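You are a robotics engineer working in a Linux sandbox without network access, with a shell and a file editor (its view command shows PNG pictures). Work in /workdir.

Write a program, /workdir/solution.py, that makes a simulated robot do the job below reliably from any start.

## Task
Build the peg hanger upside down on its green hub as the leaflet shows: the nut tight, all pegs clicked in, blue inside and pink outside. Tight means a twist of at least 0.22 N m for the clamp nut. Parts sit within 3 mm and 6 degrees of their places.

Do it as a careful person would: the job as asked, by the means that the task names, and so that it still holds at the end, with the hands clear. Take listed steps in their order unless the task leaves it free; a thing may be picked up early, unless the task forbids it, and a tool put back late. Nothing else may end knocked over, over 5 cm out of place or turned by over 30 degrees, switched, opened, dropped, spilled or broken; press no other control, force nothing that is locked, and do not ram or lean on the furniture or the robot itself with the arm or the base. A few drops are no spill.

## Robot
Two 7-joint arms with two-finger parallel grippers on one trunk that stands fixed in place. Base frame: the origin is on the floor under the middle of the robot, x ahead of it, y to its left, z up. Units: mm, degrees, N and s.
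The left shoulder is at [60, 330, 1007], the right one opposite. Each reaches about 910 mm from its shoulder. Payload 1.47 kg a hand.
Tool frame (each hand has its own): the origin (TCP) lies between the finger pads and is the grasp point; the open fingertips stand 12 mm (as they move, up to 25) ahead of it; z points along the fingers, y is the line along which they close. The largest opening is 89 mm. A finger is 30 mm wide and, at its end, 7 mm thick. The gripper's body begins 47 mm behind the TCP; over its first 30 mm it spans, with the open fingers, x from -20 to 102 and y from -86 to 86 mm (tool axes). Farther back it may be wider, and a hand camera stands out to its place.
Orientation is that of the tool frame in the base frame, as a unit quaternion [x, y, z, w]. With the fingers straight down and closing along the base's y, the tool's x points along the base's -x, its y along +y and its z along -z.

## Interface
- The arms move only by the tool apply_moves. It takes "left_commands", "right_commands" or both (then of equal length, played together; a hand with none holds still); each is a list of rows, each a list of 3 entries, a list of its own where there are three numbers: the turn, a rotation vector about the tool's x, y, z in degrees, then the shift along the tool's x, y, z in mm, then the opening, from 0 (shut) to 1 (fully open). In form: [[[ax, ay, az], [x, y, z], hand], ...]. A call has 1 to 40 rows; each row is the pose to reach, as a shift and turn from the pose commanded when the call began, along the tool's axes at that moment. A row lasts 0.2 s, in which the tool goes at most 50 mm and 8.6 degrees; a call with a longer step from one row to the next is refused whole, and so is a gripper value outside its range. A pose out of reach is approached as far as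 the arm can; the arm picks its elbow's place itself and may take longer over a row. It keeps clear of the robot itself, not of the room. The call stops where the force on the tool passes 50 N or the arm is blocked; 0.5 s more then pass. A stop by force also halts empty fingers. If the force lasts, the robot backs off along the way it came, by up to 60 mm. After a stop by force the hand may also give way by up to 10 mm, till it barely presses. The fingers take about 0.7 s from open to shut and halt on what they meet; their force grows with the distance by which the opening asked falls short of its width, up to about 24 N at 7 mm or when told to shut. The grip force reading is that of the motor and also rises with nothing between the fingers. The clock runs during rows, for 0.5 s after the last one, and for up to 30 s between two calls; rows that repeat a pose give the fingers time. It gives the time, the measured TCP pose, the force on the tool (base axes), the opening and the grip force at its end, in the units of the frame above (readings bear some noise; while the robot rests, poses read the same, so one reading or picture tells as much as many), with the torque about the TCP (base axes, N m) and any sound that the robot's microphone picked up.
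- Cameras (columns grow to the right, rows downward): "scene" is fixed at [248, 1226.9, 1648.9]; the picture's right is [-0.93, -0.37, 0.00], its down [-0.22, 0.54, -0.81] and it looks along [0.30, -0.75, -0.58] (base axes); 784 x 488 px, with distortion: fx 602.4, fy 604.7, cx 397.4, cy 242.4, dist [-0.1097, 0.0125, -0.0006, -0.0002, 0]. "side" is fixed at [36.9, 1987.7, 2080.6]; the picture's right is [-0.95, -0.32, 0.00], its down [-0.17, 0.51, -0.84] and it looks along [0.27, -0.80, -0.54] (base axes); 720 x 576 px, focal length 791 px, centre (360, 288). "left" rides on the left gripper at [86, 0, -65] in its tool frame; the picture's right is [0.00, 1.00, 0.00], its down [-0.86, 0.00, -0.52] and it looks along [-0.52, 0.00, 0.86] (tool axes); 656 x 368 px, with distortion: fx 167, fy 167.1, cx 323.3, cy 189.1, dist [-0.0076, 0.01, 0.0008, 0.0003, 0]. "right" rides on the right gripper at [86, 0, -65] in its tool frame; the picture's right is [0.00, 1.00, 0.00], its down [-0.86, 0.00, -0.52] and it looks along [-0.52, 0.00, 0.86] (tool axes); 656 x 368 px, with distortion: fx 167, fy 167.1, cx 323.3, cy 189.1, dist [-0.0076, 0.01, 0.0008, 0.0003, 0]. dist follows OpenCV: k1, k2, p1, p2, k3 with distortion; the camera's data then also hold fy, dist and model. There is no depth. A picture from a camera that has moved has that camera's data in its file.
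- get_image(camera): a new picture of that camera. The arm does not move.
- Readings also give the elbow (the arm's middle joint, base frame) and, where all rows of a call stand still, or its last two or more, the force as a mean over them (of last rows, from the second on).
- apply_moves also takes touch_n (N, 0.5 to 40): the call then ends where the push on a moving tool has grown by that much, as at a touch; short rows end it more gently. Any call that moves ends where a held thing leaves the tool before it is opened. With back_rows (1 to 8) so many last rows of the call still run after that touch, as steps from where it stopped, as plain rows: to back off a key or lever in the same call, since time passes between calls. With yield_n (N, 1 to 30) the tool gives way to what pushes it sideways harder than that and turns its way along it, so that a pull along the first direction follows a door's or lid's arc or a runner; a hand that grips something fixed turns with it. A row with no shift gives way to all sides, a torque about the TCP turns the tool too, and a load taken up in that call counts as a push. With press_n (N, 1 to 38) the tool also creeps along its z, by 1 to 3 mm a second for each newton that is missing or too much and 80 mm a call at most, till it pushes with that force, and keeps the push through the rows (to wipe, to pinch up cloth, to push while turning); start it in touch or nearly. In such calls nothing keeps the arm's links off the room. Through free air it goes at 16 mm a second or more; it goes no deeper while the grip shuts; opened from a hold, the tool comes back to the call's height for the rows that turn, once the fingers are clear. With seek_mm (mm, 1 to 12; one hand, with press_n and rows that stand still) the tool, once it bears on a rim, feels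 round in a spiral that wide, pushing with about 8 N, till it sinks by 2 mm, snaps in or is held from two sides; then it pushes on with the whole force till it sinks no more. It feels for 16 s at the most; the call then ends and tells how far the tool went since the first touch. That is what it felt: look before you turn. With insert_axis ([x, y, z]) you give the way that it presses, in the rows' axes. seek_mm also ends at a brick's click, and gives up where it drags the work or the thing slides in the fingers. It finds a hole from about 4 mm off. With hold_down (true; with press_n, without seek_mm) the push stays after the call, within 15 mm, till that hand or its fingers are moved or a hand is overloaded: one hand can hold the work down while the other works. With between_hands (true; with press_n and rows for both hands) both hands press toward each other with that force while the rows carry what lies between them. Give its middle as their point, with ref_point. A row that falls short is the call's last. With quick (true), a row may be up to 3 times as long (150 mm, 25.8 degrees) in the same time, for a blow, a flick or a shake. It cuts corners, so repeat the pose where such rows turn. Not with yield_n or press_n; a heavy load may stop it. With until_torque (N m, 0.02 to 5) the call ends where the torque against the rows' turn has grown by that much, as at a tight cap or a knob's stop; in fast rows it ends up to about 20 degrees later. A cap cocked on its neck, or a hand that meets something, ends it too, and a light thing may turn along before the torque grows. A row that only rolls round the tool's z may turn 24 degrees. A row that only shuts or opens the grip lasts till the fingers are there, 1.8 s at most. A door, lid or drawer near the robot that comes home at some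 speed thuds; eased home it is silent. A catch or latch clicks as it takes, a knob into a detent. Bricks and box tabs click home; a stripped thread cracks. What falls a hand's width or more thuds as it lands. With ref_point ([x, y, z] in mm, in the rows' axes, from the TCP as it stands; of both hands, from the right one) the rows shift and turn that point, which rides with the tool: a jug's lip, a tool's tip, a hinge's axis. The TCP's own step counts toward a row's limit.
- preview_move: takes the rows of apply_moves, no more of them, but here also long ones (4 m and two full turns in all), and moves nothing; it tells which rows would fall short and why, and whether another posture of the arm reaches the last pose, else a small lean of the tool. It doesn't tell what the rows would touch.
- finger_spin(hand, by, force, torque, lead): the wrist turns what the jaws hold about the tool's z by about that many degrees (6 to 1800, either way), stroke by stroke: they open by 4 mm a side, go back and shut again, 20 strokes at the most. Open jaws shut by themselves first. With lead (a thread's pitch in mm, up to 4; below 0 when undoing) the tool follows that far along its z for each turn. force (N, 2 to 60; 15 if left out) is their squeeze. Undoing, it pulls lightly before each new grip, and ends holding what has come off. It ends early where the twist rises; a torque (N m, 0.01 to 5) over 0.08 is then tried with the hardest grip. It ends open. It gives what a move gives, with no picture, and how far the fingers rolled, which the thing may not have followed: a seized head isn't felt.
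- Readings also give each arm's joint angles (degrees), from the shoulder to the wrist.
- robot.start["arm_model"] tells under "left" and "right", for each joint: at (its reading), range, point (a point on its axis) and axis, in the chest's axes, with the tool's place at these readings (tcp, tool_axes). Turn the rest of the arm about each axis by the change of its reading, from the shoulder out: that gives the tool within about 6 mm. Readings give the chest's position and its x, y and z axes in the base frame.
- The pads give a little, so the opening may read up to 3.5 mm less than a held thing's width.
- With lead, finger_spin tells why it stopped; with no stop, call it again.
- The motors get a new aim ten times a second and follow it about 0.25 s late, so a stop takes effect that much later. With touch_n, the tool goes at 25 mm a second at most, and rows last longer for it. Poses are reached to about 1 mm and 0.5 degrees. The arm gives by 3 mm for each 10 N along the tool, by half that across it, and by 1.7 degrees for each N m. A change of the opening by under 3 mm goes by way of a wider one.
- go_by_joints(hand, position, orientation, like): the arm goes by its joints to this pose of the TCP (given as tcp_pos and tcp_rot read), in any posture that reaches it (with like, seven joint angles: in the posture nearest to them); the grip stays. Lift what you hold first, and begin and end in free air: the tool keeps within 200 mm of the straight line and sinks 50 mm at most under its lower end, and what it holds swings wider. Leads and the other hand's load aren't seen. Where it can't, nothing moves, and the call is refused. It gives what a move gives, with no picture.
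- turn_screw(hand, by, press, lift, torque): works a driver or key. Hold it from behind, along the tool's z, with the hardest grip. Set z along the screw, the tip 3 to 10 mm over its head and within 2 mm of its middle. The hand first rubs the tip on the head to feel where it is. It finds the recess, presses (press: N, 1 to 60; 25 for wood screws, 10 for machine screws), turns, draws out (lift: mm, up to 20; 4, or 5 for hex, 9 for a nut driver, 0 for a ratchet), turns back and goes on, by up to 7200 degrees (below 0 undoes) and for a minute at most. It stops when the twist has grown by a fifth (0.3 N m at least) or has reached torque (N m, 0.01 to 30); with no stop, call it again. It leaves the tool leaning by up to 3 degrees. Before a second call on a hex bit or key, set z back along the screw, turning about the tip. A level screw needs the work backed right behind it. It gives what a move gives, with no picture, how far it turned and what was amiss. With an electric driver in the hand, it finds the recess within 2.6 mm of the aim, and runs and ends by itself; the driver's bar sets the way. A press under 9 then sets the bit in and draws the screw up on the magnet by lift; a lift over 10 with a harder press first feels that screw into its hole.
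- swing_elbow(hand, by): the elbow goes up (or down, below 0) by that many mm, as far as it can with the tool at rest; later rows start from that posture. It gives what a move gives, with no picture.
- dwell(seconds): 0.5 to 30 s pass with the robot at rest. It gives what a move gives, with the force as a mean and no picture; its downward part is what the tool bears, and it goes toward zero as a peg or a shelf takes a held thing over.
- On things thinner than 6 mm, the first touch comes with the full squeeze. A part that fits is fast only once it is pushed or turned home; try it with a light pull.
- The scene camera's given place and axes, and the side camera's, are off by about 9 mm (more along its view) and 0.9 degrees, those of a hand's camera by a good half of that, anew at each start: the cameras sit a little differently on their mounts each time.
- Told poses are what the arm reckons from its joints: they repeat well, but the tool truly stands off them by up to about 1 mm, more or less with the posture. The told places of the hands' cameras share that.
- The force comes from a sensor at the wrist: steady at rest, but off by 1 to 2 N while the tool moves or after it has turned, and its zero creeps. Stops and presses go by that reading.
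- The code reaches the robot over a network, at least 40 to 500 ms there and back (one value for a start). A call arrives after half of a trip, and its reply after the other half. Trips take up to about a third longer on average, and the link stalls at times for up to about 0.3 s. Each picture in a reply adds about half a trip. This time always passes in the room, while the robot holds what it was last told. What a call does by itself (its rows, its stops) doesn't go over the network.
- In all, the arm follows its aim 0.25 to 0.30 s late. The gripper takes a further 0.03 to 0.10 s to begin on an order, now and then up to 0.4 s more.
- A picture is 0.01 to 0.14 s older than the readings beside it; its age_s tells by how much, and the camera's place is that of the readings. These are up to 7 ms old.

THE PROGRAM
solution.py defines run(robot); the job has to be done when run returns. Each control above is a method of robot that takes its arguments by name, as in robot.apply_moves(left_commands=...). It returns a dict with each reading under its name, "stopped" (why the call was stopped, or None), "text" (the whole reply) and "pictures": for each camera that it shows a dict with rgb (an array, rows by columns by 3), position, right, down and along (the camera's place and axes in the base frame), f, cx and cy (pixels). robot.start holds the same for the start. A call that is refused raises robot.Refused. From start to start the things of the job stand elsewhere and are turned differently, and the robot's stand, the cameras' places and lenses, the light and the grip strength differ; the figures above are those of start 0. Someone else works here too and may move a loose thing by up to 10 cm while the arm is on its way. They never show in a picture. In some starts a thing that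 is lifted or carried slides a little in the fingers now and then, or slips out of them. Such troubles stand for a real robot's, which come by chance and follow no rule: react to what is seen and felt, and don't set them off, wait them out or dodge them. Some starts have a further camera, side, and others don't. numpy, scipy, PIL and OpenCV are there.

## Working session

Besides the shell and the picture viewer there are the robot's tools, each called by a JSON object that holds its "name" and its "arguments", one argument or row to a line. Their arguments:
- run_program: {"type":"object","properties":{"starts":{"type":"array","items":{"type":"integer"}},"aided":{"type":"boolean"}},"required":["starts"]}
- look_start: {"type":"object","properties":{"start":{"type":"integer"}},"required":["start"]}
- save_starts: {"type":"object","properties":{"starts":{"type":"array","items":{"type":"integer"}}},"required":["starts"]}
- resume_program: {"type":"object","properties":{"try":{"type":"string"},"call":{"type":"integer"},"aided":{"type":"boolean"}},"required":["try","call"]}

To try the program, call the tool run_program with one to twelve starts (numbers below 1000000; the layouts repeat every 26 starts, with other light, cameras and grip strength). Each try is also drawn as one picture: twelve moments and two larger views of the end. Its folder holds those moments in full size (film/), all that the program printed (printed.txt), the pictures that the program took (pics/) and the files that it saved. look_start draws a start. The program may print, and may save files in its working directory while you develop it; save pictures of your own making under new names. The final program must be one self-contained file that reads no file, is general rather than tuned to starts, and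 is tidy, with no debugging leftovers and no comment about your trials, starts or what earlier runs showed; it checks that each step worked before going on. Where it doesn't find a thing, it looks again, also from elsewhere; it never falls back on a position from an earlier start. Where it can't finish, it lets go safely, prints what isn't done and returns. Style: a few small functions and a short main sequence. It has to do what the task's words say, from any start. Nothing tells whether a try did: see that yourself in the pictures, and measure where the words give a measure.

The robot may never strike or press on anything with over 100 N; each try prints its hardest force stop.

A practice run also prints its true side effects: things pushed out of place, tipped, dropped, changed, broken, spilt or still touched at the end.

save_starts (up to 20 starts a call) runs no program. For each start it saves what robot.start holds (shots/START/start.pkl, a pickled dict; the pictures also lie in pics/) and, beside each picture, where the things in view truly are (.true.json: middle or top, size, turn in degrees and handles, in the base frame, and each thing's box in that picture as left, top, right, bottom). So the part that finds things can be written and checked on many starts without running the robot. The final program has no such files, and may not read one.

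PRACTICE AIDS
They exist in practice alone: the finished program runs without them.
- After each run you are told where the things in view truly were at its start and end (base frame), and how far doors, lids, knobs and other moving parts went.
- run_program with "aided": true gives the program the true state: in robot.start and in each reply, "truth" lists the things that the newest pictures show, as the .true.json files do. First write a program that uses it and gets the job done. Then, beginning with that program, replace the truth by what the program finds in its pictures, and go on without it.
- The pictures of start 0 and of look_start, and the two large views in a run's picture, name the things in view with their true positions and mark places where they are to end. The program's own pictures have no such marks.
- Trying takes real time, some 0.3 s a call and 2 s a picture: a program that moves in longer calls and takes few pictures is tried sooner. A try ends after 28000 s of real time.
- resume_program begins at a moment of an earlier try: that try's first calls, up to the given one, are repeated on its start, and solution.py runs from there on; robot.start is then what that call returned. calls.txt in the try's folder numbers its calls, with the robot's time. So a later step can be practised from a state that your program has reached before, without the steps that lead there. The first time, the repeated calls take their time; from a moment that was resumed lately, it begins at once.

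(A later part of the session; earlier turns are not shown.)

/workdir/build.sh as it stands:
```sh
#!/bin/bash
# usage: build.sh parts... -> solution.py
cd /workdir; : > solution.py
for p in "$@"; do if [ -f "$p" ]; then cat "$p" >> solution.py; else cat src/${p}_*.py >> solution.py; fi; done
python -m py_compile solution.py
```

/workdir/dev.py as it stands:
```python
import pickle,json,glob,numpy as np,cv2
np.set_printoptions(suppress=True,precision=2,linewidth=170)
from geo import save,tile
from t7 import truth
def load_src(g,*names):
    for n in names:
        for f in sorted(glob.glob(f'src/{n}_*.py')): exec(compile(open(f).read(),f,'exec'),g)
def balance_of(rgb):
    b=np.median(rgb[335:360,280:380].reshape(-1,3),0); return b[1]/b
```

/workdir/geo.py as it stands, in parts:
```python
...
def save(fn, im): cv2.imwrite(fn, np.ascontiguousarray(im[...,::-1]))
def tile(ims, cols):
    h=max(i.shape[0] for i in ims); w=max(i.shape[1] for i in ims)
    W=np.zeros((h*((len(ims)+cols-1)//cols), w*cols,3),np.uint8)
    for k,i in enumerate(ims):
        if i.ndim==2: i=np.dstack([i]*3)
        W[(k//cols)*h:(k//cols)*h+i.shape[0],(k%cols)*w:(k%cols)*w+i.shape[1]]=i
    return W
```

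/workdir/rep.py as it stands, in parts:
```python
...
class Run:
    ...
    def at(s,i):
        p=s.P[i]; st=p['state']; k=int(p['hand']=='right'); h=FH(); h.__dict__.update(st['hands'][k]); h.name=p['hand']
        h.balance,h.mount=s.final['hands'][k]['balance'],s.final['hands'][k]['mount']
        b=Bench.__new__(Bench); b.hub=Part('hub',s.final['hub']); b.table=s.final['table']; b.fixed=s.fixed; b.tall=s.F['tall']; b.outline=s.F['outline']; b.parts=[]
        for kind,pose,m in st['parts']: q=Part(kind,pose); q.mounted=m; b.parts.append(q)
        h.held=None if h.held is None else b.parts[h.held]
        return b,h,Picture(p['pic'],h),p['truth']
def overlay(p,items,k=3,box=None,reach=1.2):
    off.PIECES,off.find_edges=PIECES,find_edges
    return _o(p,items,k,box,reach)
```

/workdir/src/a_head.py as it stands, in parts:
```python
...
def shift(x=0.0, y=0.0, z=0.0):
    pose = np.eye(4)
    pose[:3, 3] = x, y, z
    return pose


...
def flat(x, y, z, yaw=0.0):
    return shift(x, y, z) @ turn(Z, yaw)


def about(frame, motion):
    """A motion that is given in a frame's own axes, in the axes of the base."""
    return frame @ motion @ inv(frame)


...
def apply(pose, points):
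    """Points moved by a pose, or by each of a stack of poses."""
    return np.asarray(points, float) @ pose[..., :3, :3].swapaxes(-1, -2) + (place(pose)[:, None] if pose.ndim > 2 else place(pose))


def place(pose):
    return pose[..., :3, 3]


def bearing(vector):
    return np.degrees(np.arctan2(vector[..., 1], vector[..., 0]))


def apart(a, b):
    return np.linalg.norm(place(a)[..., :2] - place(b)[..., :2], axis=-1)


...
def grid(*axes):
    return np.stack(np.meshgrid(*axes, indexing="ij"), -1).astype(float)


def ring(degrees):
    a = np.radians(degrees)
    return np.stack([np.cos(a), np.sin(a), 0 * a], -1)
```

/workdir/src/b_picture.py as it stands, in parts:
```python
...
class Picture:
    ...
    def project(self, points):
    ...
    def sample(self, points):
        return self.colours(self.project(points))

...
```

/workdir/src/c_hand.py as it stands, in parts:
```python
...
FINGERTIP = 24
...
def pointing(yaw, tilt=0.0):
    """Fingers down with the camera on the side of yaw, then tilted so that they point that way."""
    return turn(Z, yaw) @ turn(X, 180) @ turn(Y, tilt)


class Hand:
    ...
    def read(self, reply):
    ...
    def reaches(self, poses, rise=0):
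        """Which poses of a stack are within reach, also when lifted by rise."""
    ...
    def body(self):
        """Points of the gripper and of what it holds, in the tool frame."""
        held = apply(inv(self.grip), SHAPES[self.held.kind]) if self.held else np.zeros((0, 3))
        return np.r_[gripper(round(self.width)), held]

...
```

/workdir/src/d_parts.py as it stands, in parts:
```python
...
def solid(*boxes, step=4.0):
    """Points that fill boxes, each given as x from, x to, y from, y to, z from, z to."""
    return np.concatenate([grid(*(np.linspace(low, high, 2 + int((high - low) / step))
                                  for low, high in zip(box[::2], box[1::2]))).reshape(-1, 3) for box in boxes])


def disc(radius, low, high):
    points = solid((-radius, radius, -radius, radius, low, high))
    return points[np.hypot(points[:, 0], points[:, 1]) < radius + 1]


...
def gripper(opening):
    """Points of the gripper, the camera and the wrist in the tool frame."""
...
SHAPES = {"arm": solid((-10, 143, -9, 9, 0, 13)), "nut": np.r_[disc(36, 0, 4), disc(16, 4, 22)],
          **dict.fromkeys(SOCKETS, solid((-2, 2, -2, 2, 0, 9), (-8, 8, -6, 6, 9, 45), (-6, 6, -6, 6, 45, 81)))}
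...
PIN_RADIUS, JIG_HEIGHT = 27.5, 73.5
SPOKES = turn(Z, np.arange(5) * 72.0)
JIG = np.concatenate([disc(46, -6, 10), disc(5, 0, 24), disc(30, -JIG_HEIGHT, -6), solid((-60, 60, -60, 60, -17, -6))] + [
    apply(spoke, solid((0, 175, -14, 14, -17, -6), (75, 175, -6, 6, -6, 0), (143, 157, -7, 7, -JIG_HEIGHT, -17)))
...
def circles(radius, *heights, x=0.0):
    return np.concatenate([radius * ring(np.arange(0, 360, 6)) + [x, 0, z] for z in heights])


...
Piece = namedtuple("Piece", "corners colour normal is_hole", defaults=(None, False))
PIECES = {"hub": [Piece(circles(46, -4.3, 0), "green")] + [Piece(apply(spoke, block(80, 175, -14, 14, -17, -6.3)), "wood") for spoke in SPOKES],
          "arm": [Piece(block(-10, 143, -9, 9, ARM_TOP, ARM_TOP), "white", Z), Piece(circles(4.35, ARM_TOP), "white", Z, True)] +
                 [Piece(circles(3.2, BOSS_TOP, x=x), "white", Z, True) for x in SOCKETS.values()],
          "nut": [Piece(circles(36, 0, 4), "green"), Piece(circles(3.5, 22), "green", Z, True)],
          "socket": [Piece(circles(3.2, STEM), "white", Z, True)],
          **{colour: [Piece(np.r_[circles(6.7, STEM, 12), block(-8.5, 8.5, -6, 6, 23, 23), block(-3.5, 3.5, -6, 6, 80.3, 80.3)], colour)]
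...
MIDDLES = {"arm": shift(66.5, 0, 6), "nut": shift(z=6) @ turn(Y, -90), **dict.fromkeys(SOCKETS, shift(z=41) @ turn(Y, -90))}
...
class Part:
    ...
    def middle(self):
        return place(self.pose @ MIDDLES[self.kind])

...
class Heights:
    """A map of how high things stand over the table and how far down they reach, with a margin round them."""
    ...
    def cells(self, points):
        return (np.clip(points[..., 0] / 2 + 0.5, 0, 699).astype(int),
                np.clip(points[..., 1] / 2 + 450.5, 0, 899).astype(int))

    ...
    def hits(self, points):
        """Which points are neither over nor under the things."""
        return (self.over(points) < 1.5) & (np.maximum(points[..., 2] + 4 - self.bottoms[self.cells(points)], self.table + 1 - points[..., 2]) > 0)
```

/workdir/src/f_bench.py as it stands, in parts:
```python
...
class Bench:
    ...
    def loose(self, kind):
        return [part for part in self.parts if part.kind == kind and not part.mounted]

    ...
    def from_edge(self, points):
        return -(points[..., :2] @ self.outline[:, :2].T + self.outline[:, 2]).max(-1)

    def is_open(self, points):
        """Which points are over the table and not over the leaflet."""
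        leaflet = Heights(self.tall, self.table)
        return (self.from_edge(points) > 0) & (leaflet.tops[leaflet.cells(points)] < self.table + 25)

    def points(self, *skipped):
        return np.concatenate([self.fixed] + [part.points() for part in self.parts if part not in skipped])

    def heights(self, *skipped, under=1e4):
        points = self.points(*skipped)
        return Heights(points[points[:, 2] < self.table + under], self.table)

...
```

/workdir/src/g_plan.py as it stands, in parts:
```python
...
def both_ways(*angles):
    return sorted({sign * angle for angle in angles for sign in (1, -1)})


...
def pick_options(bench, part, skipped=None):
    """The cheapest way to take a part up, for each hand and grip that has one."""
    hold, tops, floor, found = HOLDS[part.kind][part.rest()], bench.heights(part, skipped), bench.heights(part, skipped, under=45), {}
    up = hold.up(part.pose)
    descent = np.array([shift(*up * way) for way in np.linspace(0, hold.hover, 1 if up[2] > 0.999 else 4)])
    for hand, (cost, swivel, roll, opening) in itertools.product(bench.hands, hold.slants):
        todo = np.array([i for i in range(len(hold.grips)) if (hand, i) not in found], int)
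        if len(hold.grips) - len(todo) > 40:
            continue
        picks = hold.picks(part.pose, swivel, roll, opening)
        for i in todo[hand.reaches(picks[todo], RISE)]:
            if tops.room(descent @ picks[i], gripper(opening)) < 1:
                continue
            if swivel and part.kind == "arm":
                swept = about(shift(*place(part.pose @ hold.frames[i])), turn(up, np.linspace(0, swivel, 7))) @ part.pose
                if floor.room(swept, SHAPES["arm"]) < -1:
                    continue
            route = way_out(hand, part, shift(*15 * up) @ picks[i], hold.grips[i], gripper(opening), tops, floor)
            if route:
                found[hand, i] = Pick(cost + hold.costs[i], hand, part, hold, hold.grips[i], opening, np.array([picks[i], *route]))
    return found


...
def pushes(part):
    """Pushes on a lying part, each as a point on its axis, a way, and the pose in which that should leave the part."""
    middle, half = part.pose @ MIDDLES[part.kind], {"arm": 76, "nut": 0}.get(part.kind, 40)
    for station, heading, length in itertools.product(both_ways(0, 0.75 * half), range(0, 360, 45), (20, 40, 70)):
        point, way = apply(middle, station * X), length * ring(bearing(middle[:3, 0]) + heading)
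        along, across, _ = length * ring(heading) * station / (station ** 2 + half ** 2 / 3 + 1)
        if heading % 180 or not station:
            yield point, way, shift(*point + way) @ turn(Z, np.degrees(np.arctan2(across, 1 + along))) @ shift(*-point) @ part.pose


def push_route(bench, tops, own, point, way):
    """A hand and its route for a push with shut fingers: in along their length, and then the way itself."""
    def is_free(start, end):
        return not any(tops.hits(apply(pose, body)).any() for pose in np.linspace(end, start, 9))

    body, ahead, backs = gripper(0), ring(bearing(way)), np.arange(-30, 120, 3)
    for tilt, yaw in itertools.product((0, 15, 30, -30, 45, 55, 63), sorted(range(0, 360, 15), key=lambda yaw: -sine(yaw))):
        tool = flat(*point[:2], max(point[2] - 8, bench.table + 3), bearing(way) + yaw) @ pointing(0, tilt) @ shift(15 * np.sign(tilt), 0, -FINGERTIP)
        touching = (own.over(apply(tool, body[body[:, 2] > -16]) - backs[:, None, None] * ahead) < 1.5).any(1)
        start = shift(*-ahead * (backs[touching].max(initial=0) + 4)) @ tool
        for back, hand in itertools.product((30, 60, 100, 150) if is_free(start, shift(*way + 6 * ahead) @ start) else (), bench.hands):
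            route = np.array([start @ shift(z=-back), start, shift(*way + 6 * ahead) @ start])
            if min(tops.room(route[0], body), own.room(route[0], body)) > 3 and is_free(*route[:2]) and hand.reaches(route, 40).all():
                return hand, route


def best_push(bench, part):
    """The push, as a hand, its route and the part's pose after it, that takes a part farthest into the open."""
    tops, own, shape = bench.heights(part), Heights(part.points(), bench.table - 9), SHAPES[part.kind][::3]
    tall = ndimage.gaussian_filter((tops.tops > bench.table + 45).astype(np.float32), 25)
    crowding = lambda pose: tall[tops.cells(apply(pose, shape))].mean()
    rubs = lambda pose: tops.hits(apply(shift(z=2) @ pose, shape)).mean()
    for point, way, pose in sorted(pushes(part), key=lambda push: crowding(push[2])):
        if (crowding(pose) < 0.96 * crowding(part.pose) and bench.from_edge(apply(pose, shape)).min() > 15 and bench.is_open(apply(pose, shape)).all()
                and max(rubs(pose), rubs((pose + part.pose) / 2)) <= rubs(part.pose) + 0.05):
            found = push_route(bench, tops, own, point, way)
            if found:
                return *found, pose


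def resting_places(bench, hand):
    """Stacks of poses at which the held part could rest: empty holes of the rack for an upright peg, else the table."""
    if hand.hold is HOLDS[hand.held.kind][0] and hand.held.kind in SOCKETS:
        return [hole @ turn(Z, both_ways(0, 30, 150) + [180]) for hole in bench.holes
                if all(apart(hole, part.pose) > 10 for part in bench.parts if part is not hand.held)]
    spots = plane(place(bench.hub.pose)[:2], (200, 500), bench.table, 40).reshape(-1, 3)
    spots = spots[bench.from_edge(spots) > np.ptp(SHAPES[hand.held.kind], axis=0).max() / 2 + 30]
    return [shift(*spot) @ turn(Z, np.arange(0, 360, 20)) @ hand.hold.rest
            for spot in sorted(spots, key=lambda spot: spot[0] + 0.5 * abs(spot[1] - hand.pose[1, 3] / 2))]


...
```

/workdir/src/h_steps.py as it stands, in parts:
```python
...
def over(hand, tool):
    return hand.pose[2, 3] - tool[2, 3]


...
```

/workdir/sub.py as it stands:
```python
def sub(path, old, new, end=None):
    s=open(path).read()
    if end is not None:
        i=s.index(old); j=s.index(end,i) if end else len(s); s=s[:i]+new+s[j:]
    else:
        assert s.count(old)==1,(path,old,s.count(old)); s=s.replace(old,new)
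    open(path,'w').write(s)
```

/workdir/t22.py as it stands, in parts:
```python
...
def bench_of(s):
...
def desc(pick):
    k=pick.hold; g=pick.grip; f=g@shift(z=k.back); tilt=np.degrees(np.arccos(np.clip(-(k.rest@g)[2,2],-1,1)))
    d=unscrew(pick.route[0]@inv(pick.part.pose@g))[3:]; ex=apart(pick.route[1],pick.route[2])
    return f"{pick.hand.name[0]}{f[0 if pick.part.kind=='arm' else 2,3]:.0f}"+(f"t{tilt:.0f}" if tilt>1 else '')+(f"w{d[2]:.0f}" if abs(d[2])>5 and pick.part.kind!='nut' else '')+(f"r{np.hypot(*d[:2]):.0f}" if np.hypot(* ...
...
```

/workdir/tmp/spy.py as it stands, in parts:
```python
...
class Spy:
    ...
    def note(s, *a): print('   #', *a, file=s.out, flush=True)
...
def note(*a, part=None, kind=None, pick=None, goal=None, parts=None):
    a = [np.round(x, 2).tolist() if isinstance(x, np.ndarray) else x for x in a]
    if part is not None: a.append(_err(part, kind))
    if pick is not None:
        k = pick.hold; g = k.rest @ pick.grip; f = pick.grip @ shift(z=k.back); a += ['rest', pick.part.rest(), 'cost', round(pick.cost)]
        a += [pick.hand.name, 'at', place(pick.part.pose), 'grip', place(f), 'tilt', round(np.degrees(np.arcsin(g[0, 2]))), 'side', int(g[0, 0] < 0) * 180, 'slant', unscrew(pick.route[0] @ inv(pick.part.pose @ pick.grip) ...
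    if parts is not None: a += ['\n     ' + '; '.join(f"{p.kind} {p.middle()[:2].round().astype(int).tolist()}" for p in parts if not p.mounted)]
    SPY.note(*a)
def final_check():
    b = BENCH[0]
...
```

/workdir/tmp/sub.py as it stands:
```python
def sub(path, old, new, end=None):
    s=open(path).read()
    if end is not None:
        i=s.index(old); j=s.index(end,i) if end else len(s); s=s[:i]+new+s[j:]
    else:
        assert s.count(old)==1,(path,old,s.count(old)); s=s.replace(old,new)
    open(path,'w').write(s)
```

View /workdir/tmp/a.png

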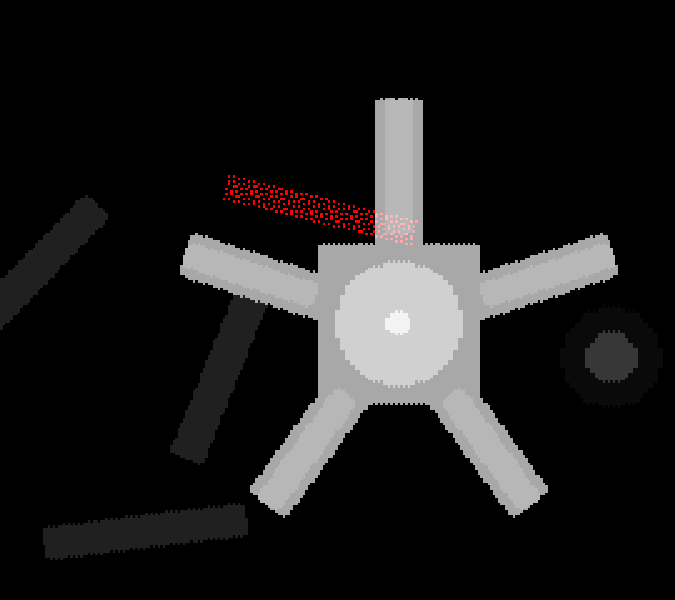

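```bash
cd /workdir && export OMP_NUM_THREADS=1; python - <<'E'
from sub import sub
sub('src/g_plan.py','def best_push(','''def best_push(bench, part):
    """A push into the open, as a hand, its route and the part's pose after it; if possible one that frees the part at once."""
    def helps(pose):
        return (crowding(pose) < 0.96 * crowding(part.pose) and max(rubs(pose), rubs((pose + part.pose) / 2)) <= rubs(part.pose) + 0.05
                and bench.from_edge(apply(pose, shape)).min() > 15 and bench.is_open(apply(pose, shape)).all())

    tops, own, shape = bench.heights(part), Heights(part.points(), bench.table - 9), SHAPES[part.kind][::3]
    tall = ndimage.gaussian_filter(np.float32(tops.tops > bench.table + 45), 25)
    crowding = lambda pose: tall[tops.cells(apply(pose, shape))].mean()
    rubs = lambda pose: tops.hits(apply(shift(z=2) @ pose, shape)).mean()
    routes = ((push_route(bench, tops, own, point, way), pose)
              for point, way, pose in sorted(pushes(part), key=lambda push: crowding(push[2])) if helps(pose))
    found = itertools.islice(((*route, pose) for route, pose in routes if route), 8)
    return max(found, key=lambda push: min(len(pick_options(bench, Part(part.kind, push[2]), part)), 20), default=None)


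''','def resting_places(')
E
cat > t65.py <<'E'
from t22 import *
for s in map(int,sys.argv[1:]):
  for seed in range(2):
    b=bench_of(s); part=min(b.loose('arm'),key=lambda p:apart(p.pose@MIDDLES['arm'],b.hub.pose)); rng=np.random.default_rng(seed); line=f'{s}:'; t=time.time()
    for k in range(4):
        part.pose=about(shift(*part.middle()),flat(*rng.normal(0,.7+3*(k>0),2),0,rng.normal(0,.4+4*(k>0))))@part.pose
        picks=pick_options(b,part); line+=' '+(desc(min(picks.values(),key=lambda p:p.cost))+f'({len(picks)})' if picks else 'NONE')
        if picks and k: break
        r=best_push(b,part)
        if not r: line+=' STUCK'; break
        line+=f' |{r[0].name} z{r[1][1][:3,2].round(1)} {(place(r[1][1])-place(b.hub.pose))[:2].round()} by {(place(r[1][2])-place(r[1][1]))[:2].round()}|'; part.pose=r[2]
    print(line,f'{time.time()-t:.0f}s',flush=True)
E
(timeout 400 python t65.py 12 > tmp/p1.txt 2>&1 &); timeout 400 python t65.py 16 > tmp/p2.txt 2>&1; sleep 25; cat tmp/p1.txt tmp/p2.txt
```

```text
12: NONE |left z[ 0.3  0.  -1. ] [128.  92.] by [-13.  22.]| NONE |left z[ 0.2 -0.1 -1. ] [121. 107.] by [-17.  20.]| NONE STUCK 34s
16: l132t48r3x36(1) |left z[ 0.3 -0.  -1. ] [128. 110.] by [-18.  19.]| l37t24r9x20(2) 16s
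16: l131t58x40(2) |left z[ 0.3 -0.  -1. ] [126. 112.] by [-18.  19.]| NONE STUCK 19s
```

```bash
cd /workdir && export OMP_NUM_THREADS=1; python - <<'E'
from sub import sub
sub('src/g_plan.py','crowding = lambda pose: tall[tops.cells(apply(pose, shape))].mean()','crowding = lambda pose: np.quantile(tall[tops.cells(apply(pose, shape))], 0.2)')
E
(timeout 400 python t65.py 12 > tmp/p1.txt 2>&1 &); timeout 400 python t65.py 16 > tmp/p2.txt 2>&1; sleep 15; cat tmp/p1.txt tmp/p2.txt
```

```text
12: NONE STUCK 7s
12: NONE STUCK 7s
16: l132t48r3x36(1) STUCK 7s
16: l131t58x40(2) |left z[-0.  -0.9 -0.5] [ 77. 170.] by [ 18. -19.]| l69t12w14r5x40(4) 13s
```

```bash
cd /workdir && export OMP_NUM_THREADS=1; cat > t67.py <<'E'
from t22 import *
s=int(sys.argv[1]); b=bench_of(s); part=min(b.loose('arm'),key=lambda p:apart(p.pose@MIDDLES['arm'],b.hub.pose))
tops, own, shape = b.heights(part), Heights(part.points(), b.table - 9), SHAPES[part.kind][::3]
tall = ndimage.gaussian_filter(np.float32(tops.tops > b.table + 45), 25); cr=lambda pose:np.quantile(tall[tops.cells(apply(pose, shape))],[.2,.5]); rubs = lambda pose: tops.hits(apply(shift(z=2) @ pose, shape)).mean()
print(cr(part.pose),rubs(part.pose))
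for point,way,pose in pushes(part):
    if np.linalg.norm(way)<50 and np.linalg.norm(way)>30:
        r=push_route(b,tops,own,point,way); n=len(pick_options(b,Part('arm',pose),part))
        print((point-place(b.hub.pose))[:2].round(),way[:2].round(),(cr(pose)/cr(part.pose)).round(2),round(rubs(pose),2),r and (r[0].name,r[1][1][:3,2].round(1).tolist()),n)
E
python t67.py 12
```

```text
[0.16 0.31] 0.0
[77.  8.] [-21.  34.] [0.55 0.79] 0.0 None 42
[77.  8.] [-39.  10.] [1.1  1.26] 0.06 None 2
[77.  8.] [-34. -21.] [1.67 1.6 ] 0.0 None 0
[77.  8.] [ 21. -34.] [1.49 1.15] 0.0 None 0
[77.  8.] [ 39. -10.] [1.18 0.89] 0.0 None 3
[77.  8.] [34. 21.] [0.95 0.68] 0.0 None 9
[90. 63.] [10. 39.] [0.53 0.56] 0.0 None 44
[90. 63.] [-21.  34.] [1.03 0.95] 0.0 None 0
[90. 63.] [-39.  10.] [1.68 1.43] 0.04 None 0
[90. 63.] [-34. -21.] [2.11 1.73] 0.0 None 0
[90. 63.] [-10. -39.] [1.81 1.48] 0.0 ('left', [-0.0, -0.0, -1.0]) 0
[90. 63.] [ 21. -34.] [1.05 1.06] 0.0 None 21
[90. 63.] [ 39. -10.] [0.46 0.65] 0.0 None 43
[90. 63.] [34. 21.] [0.32 0.44] 0.0 None 47
[104. 118.] [-21.  34.] [1.  0.8] 0.0 ('left', [0.3, -0.1, -1.0]) 0
[104. 118.] [-39.  10.] [1.59 1.13] 0.02 None 0
[104. 118.] [-34. -21.] [1.99 1.31] 0.0 None 0
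[104. 118.] [ 21. -34.] [1.06 1.26] 0.0 None 22
[104. 118.] [ 39. -10.] [0.49 0.79] 0.0 None 41
[104. 118.] [34. 21.] [0.34 0.52] 0.0 None 42
```

```bash
cd /workdir && export OMP_NUM_THREADS=1; cat > t68.py <<'E'
exec(open('t67.py').read().split('print(cr')[0])
point=apply(part.pose,[123.5,0,6]); way=np.array([39.,-10,0]); body, ahead, backs = gripper(0), ring(bearing(way)), np.arange(-30, 120, 3)
for tilt in (0,15,30,-30,45,55,63):
    line=f'{tilt:4d} '
    for yaw in range(0,360,15):
        tool = flat(*point[:2], max(point[2] - 8, b.table + 3), bearing(way) + yaw) @ pointing(0, tilt) @ shift(15 * np.sign(tilt), 0, -FINGERTIP)
        touching = (own.over(apply(tool, body[body[:, 2] > -16]) - backs[:, None, None] * ahead) < 1.5).any(1)
        bk=backs[touching].max(initial=0) + 4; start = shift(*-ahead * bk) @ tool; end=shift(*way + 6 * ahead) @ start
        line+=f" {bk:2d}{'S' if tops.hits(apply(start,body)).any() else '.'}{'E' if tops.hits(apply(end,body)).any() else '.'}{'.' if b.hands[0].reaches([start,end],40).all() else 'R'}"
    print(line)
E
python t68.py 12
```

```text
   0  31S.. 34S.. 34S.. 34S.. 34S.. 34S.. 31S.. 31S.. 34S.. 37S.. 34S.. 34S.. 31S.R 34S.. 34S.. 34S.. 34S.. 34S.. 31S.. 31S.. 34S.. 37S.. 34S.. 34S..
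  15  46S.. 46S.. 43SE. 43SE. 37SE. 31S.. 31S.R 28S.R 28S.R 28S.R 25S.R 22S.R 19..R 22S.R 25S.R 25S.R 25S.R 31S.R 31S.R 28S.. 37SE. 43SE. 43SE. 46S..
  30  34SE. 34SE. 37SE. 34SE. 31SE. 28S.. 28S.R 31S.R 31S.R 28S.R 25..R 25S.R 22..R 25S.R 25..R 28S.R 31S.R 28S.R 28S.R 28SE. 31SE. 31SE. 34SE. 37SE.
 -30  22..R 25S.R 25..R 28S.R 31S.R 28S.R 28S.R 28SE. 31SE. 31SE. 34SE. 37SE. 34SER 34SE. 37SE. 34SE. 31SE. 28SE. 28SER 31SER 31SER 28SER 25S.R 25S.R
  45  28SE. 28SE. 28SE. 31SE. 28SE. 28SE. 28SER 31SER 31SER 31SER 31SER 28..R 28..R 31S.R 31..R 34S.R 34S.R 31S.R 31S.R 28SE. 28SE. 25SE. 28SE. 28SE.
  55  22SE. 22SE. 22SE. 25SE. 25SE. 25SE. 28SER 31SER 34SER 34SER 34SER 31S.R 28..R 31..R 34..R 34..R 34..R 31..R 28S.R 28SE. 25SE. 25SE. 25SE. 25SE.
  63  22SE. 22SE. 22SE. 25SE. 25SE. 28SE. 28SER 34SER 37SER 37SER 40SER 37SER 34..R 37S.R 40S.R 40S.R 37S.R 34..R 31S.R 28SER 25SE. 25SE. 22SE. 22SE.
```

```bash
cd /workdir && export OMP_NUM_THREADS=1; python - <<'E'
from sub import sub
G='src/g_plan.py'
sub(G,'(backs[touching].max(initial=0) + 4)','backs[touching].max(initial=0)')
sub(G,'np.arange(-30, 120, 3)','np.arange(0, 120, 2)')
sub(G,'both_ways(0, 0.75 * half)','both_ways(0, 0.6 * half, 0.95 * half)')
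E
sed -i 's/; bk=backs\[touching\].max(initial=0) + 4//; s/bk=backs\[touching\].max(initial=0) + 4/bk=backs[touching].max(initial=0)/; s/123.5/138.7/; s/np.arange(-30, 120, 3)/np.arange(0,120,2)/' t68.py; python t68.py 12; (timeout 400 python t65.py 12 > tmp/p1.txt 2>&1 &); timeout 400 python t65.py 16 > tmp/p2.txt 2>&1; sleep 15; cat tmp/p1.txt tmp/p2.txt; python t56.py 2>&1 | head -3; cat t56.py
```

```text
   0  30S.R 30S.R 32S.. 30S.R 32S.. 28S.R 26S.R 28S.R 30S.R 32S.. 34S.. 30S.R 30S.R 30S.R 32S.. 30S.R 32S.. 28S.R 26S.R 28S.R 30S.R 32S.. 34S.. 30S.R
  15  42S.. 42S.. 42S.. 32SE. 26S.. 26S.. 26S.R 24S.R 26S.R 24S.R 20S.R 18..R 16..R 18..R 22S.R 22S.R 26S.R 26S.R 26S.R 26S.. 32SE. 36SE. 42SE. 42S..
  30  32SE. 30SE. 30SE. 30SE. 26SE. 26SE. 26S.R 26S.R 26S.R 26S.R 24..R 20..R 20..R 20..R 24..R 24..R 26S.R 26S.R 26S.R 26SE. 26SE. 28SE. 30SE. 30SE.
 -30  20..R 20..R 24..R 24..R 26S.R 26S.R 26S.R 26S.. 26SE. 28SE. 30SE. 30SE. 32SER 30SE. 30SE. 30SE. 26SE. 26SE. 26SER 26SER 26SER 26SER 24..R 20..R
  45  24SE. 26SE. 26SE. 24SE. 24SE. 24SE. 26SER 28SER 28SER 28SER 28..R 26..R 26..R 26..R 28..R 30..R 30..R 28..R 26S.R 24S.. 22SE. 24SE. 24SE. 26SE.
  55  20SE. 20SE. 20SE. 22SE. 20SE. 24SE. 26SER 28SER 32SER 32SER 30SER 28..R 26..R 28..R 32..R 32..R 30..R 28..R 26S.R 24S.R 22SE. 20SE. 22SE. 20SE.
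  63  18SE. 20SE. 20SE. 20SE. 22SE. 24SE. 26SER 28SER 34SER 36SER 34SER 34..R 34..R 34..R 36S.R 36..R 30..R 28..R 26S.R 20S.R 22SE. 20SE. 22SE. 18SE.
12: NONE STUCK 14s
12: NONE STUCK 14s
16: l132t48r3x36(1) |left z[ 0.2 -0.9 -0.5] [ 77. 159.] by [26. -0.]| l57t24w26r9x40(26) 38s
16: l131t58x40(2) |left z[ 0.2 -0.9 -0.5] [ 77. 160.] by [26. -0.]| l137t24x20(31) 32s
Traceback (most recent call last):
  File "/workdir/t56.py", line 4, in <module>
    r=Run(sys.argv[1]); ims=[]; d=np.array(list(map(float,sys.argv[2:5])))
# crops round a true place in given pictures: t56.py RUN x y z i0 i1   (place relative to hub)
from rep import *
import sys
r=Run(sys.argv[1]); ims=[]; d=np.array(list(map(float,sys.argv[2:5])))
for i in range(int(sys.argv[5]),int(sys.argv[6])+1):
    b,h,p,t=r.at(i); c=p.project(place(b.hub.pose)+d).round().astype(int); w=70
    if not(0<c[0]<656 and 0<c[1]<368): continue
    im=np.pad(np.clip(p.raw*p.balance*1.3,0,255).astype(np.uint8),((200,200),(200,200),(0,0)))[c[1]+200-w:c[1]+200+w,c[0]+200-w:c[0]+200+w]
    im=cv2.resize(im,(280,280),interpolation=cv2.INTER_CUBIC); cv2.putText(im,str(i),(3,14),0,.5,(255,255,0),1); ims.append(im)
save('tmp/a.png',tile(ims,5))
```

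```bash
cd /workdir && export OMP_NUM_THREADS=1; cat > t69.py <<'E'
from rep import *
import rep
r=Run('032_start23'); ims=[]
rep.PIECES['x']=[Piece(circles(30,-JIG_HEIGHT,-17),'wood')]
C=[]
for i in range(0,140):
    b,h,p,t=r.at(i); d=place(p.pose)-place(b.hub.pose); c=p.project(apply(b.hub.pose,[0,0,-60]))
    if 40<c[0]<616 and 40<c[1]<300: C.append((np.degrees(np.arctan2(d[2],np.hypot(*d[:2])))+np.linalg.norm(d)/30,i))
for _,i in sorted(C)[:4]:
    b,h,p,t=r.at(i); ims.append(cv2.resize(overlay(p,[(b.hub.pose,'x')],5,130),(480,480)))
save('tmp/a.png',tile(ims,4))
E
python t69.py
```

```text
(no output)
```

View /workdir/tmp/a.png

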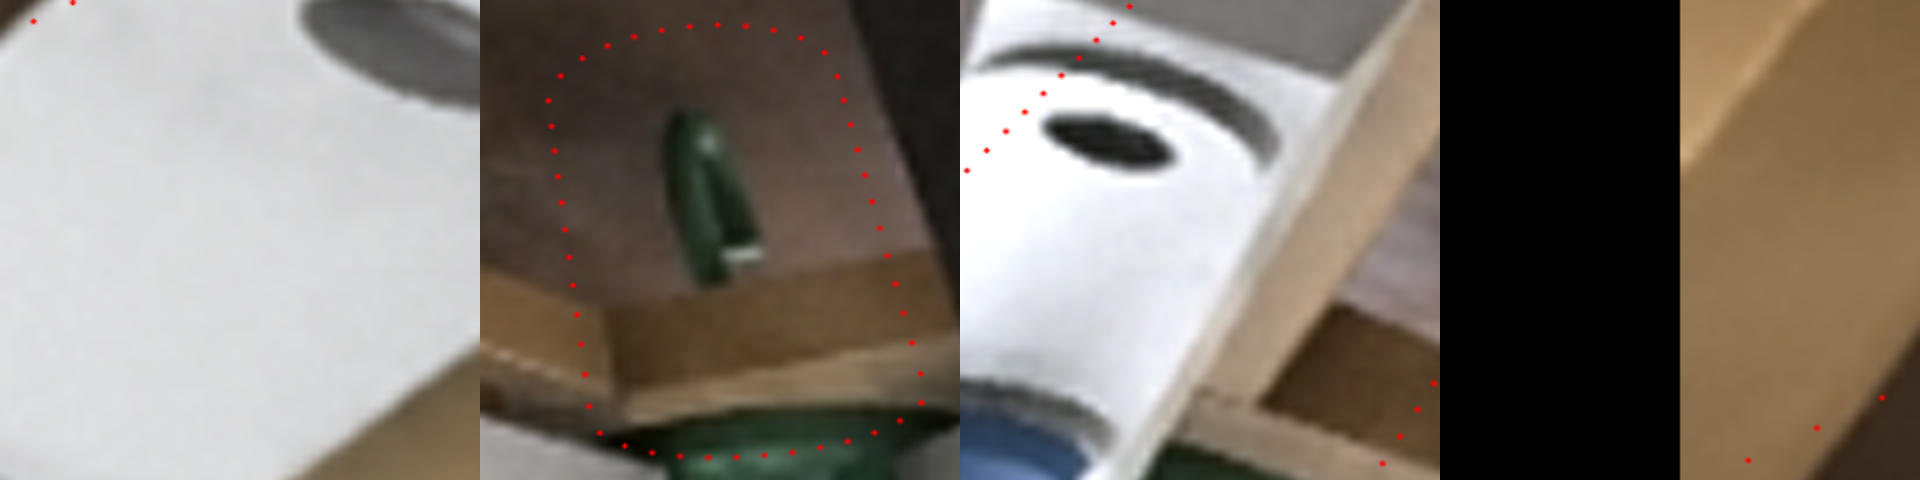

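```bash
cd /workdir && export OMP_NUM_THREADS=1; cat > t70.py <<'E'
from rep import *
r=Run('032_start23'); ims=[]
for i in range(0,330):
    b,h,p,t=r.at(i)
    if i>140 and i<len(r.P)-60 and 0: continue
    d=place(p.pose)-place(b.hub.pose); c=p.project(apply(b.hub.pose,[0,0,-55])); el=np.degrees(np.arctan2(d[2]+55,np.hypot(*d[:2])))
    if 10<c[0]<646 and 10<c[1]<330 and el<38 and np.hypot(*d[:2])>170 and i<140:
        a=bearing(d)+90; G=grid(np.arange(-10,-85,-.25),np.arange(-40,40,.25)); P=place(b.hub.pose)+G[...,:1]*Z+G[...,1:]*ring(a)
        im=np.clip(p.sample(P)*1.8,0,255).astype(np.uint8).copy()
        for z in (-60,-73.5): cv2.line(im,(0,int((-10-z)*4)),(30,int((-10-z)*4)),(255,0,0))
        cv2.putText(im,f'{i} az{bearing(d):.0f} el{el:.0f}',(3,14),0,.5,(255,255,0),1); ims.append(im)
save('tmp/a.png',tile(ims[:12],6))
E
python t70.py
```

```text
(no output)
```

View /workdir/tmp/a.png

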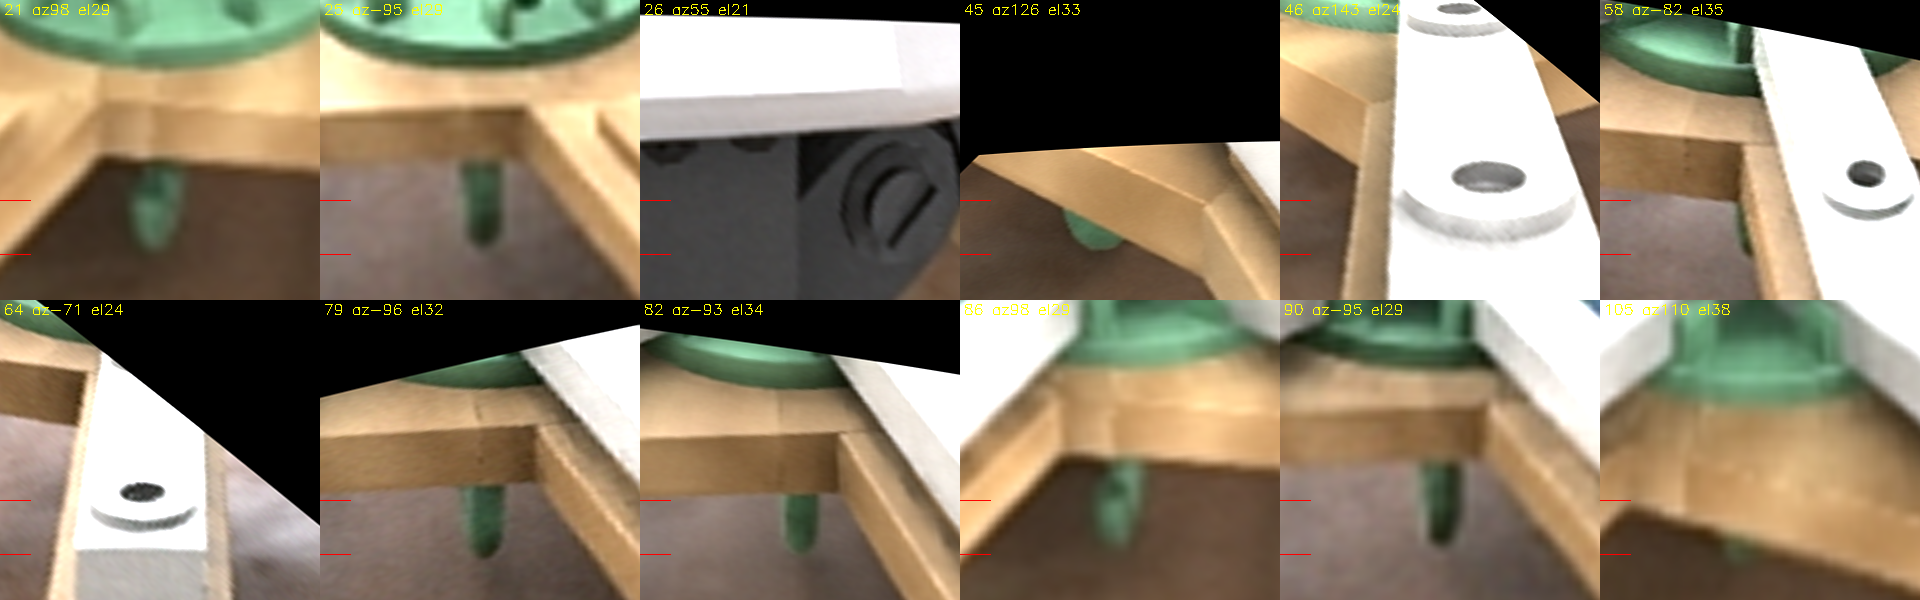

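```bash
cd /workdir && export OMP_NUM_THREADS=1; python - <<'E'
from sub import sub
sub('src/d_parts.py','disc(30, -JIG_HEIGHT, -6), solid((-60, 60, -60, 60, -17, -6))','solid((-60, 60, -60, 60, -17, -6), (-4, 4, -18, 18, -70, -17))')
sub('src/g_plan.py','np.linspace(0, swivel, 7)','np.linspace(0, 0.9 * swivel, 7)')
E
cat > t65.py <<'E'
from t22 import *
for s in map(int,sys.argv[1:]):
    b=bench_of(s); part=min(b.loose('arm'),key=lambda p:apart(p.pose@MIDDLES['arm'],b.hub.pose)); rng=np.random.default_rng(0); pose=part.pose; line=f'{s}:'
    for k in range(8):
        part.pose=about(shift(*place(pose@MIDDLES['arm'])),flat(*rng.normal(0,.8,2),0,rng.normal(0,.4)))@pose
        picks=pick_options(b,part); line+=' '+(desc(min(picks.values(),key=lambda p:p.cost))+f'({len(picks)})' if picks else 'NONE')
    print(line,flush=True)
E
(timeout 400 python t65.py 12 11 > tmp/p1.txt 2>&1 &); timeout 400 python t65.py 16 25 > tmp/p2.txt 2>&1; sleep 25; cat tmp/p1.txt tmp/p2.txt
```

```text
12: l139t12w-29r5x39(2) l139t12w-29r5x39(2) l142w-45x60(1) l139t12w-43r10x57(2) l139t12w-43r10x57(2) l139t12w-29r5x39(2) l134t12w-29r5x39(3) l129t12w-43r10x97(2)
11: l102r10x119(17) l112r10x119(12) l112r10x120(16) l112r10x119(15) l99t12r10x78(16) l112r10x120(16) l102r10x120(18) l112r10x119(12)
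16: l132t48r3x36(1) l132t48r3x36(1) l57t24w11r9x40(3) l132t48r3x36(1) l132t48r3x36(1) l132t48r3x36(1) l57t24w11r9x40(3) l69t12w14r5x40(2)
25: l62r5x40(58) l62r5x40(59) l52r5x40(50) l62r5x40(59) l62r5x40(55) l62r5x40(49) l52r5x40(49) l62r5x40(56)
```

```bash
cd /workdir && export OMP_NUM_THREADS=1; python - <<'E'
from sub import sub
sub('tmp/spy.py','''    SPY.note(*a)
''','''    if a[0] == "survey": import resource; a.insert(1, f"{resource.getrusage(0).ru_maxrss // 1000} MB")
    SPY.note(*a)
''')
E
./build.sh a b c d e e2 f g h tmp/spy.py tmp/drop.py; python -m pyflakes solution.py 2>&1 | head -5
```

```text
python3.13: No module named pyflakes
```

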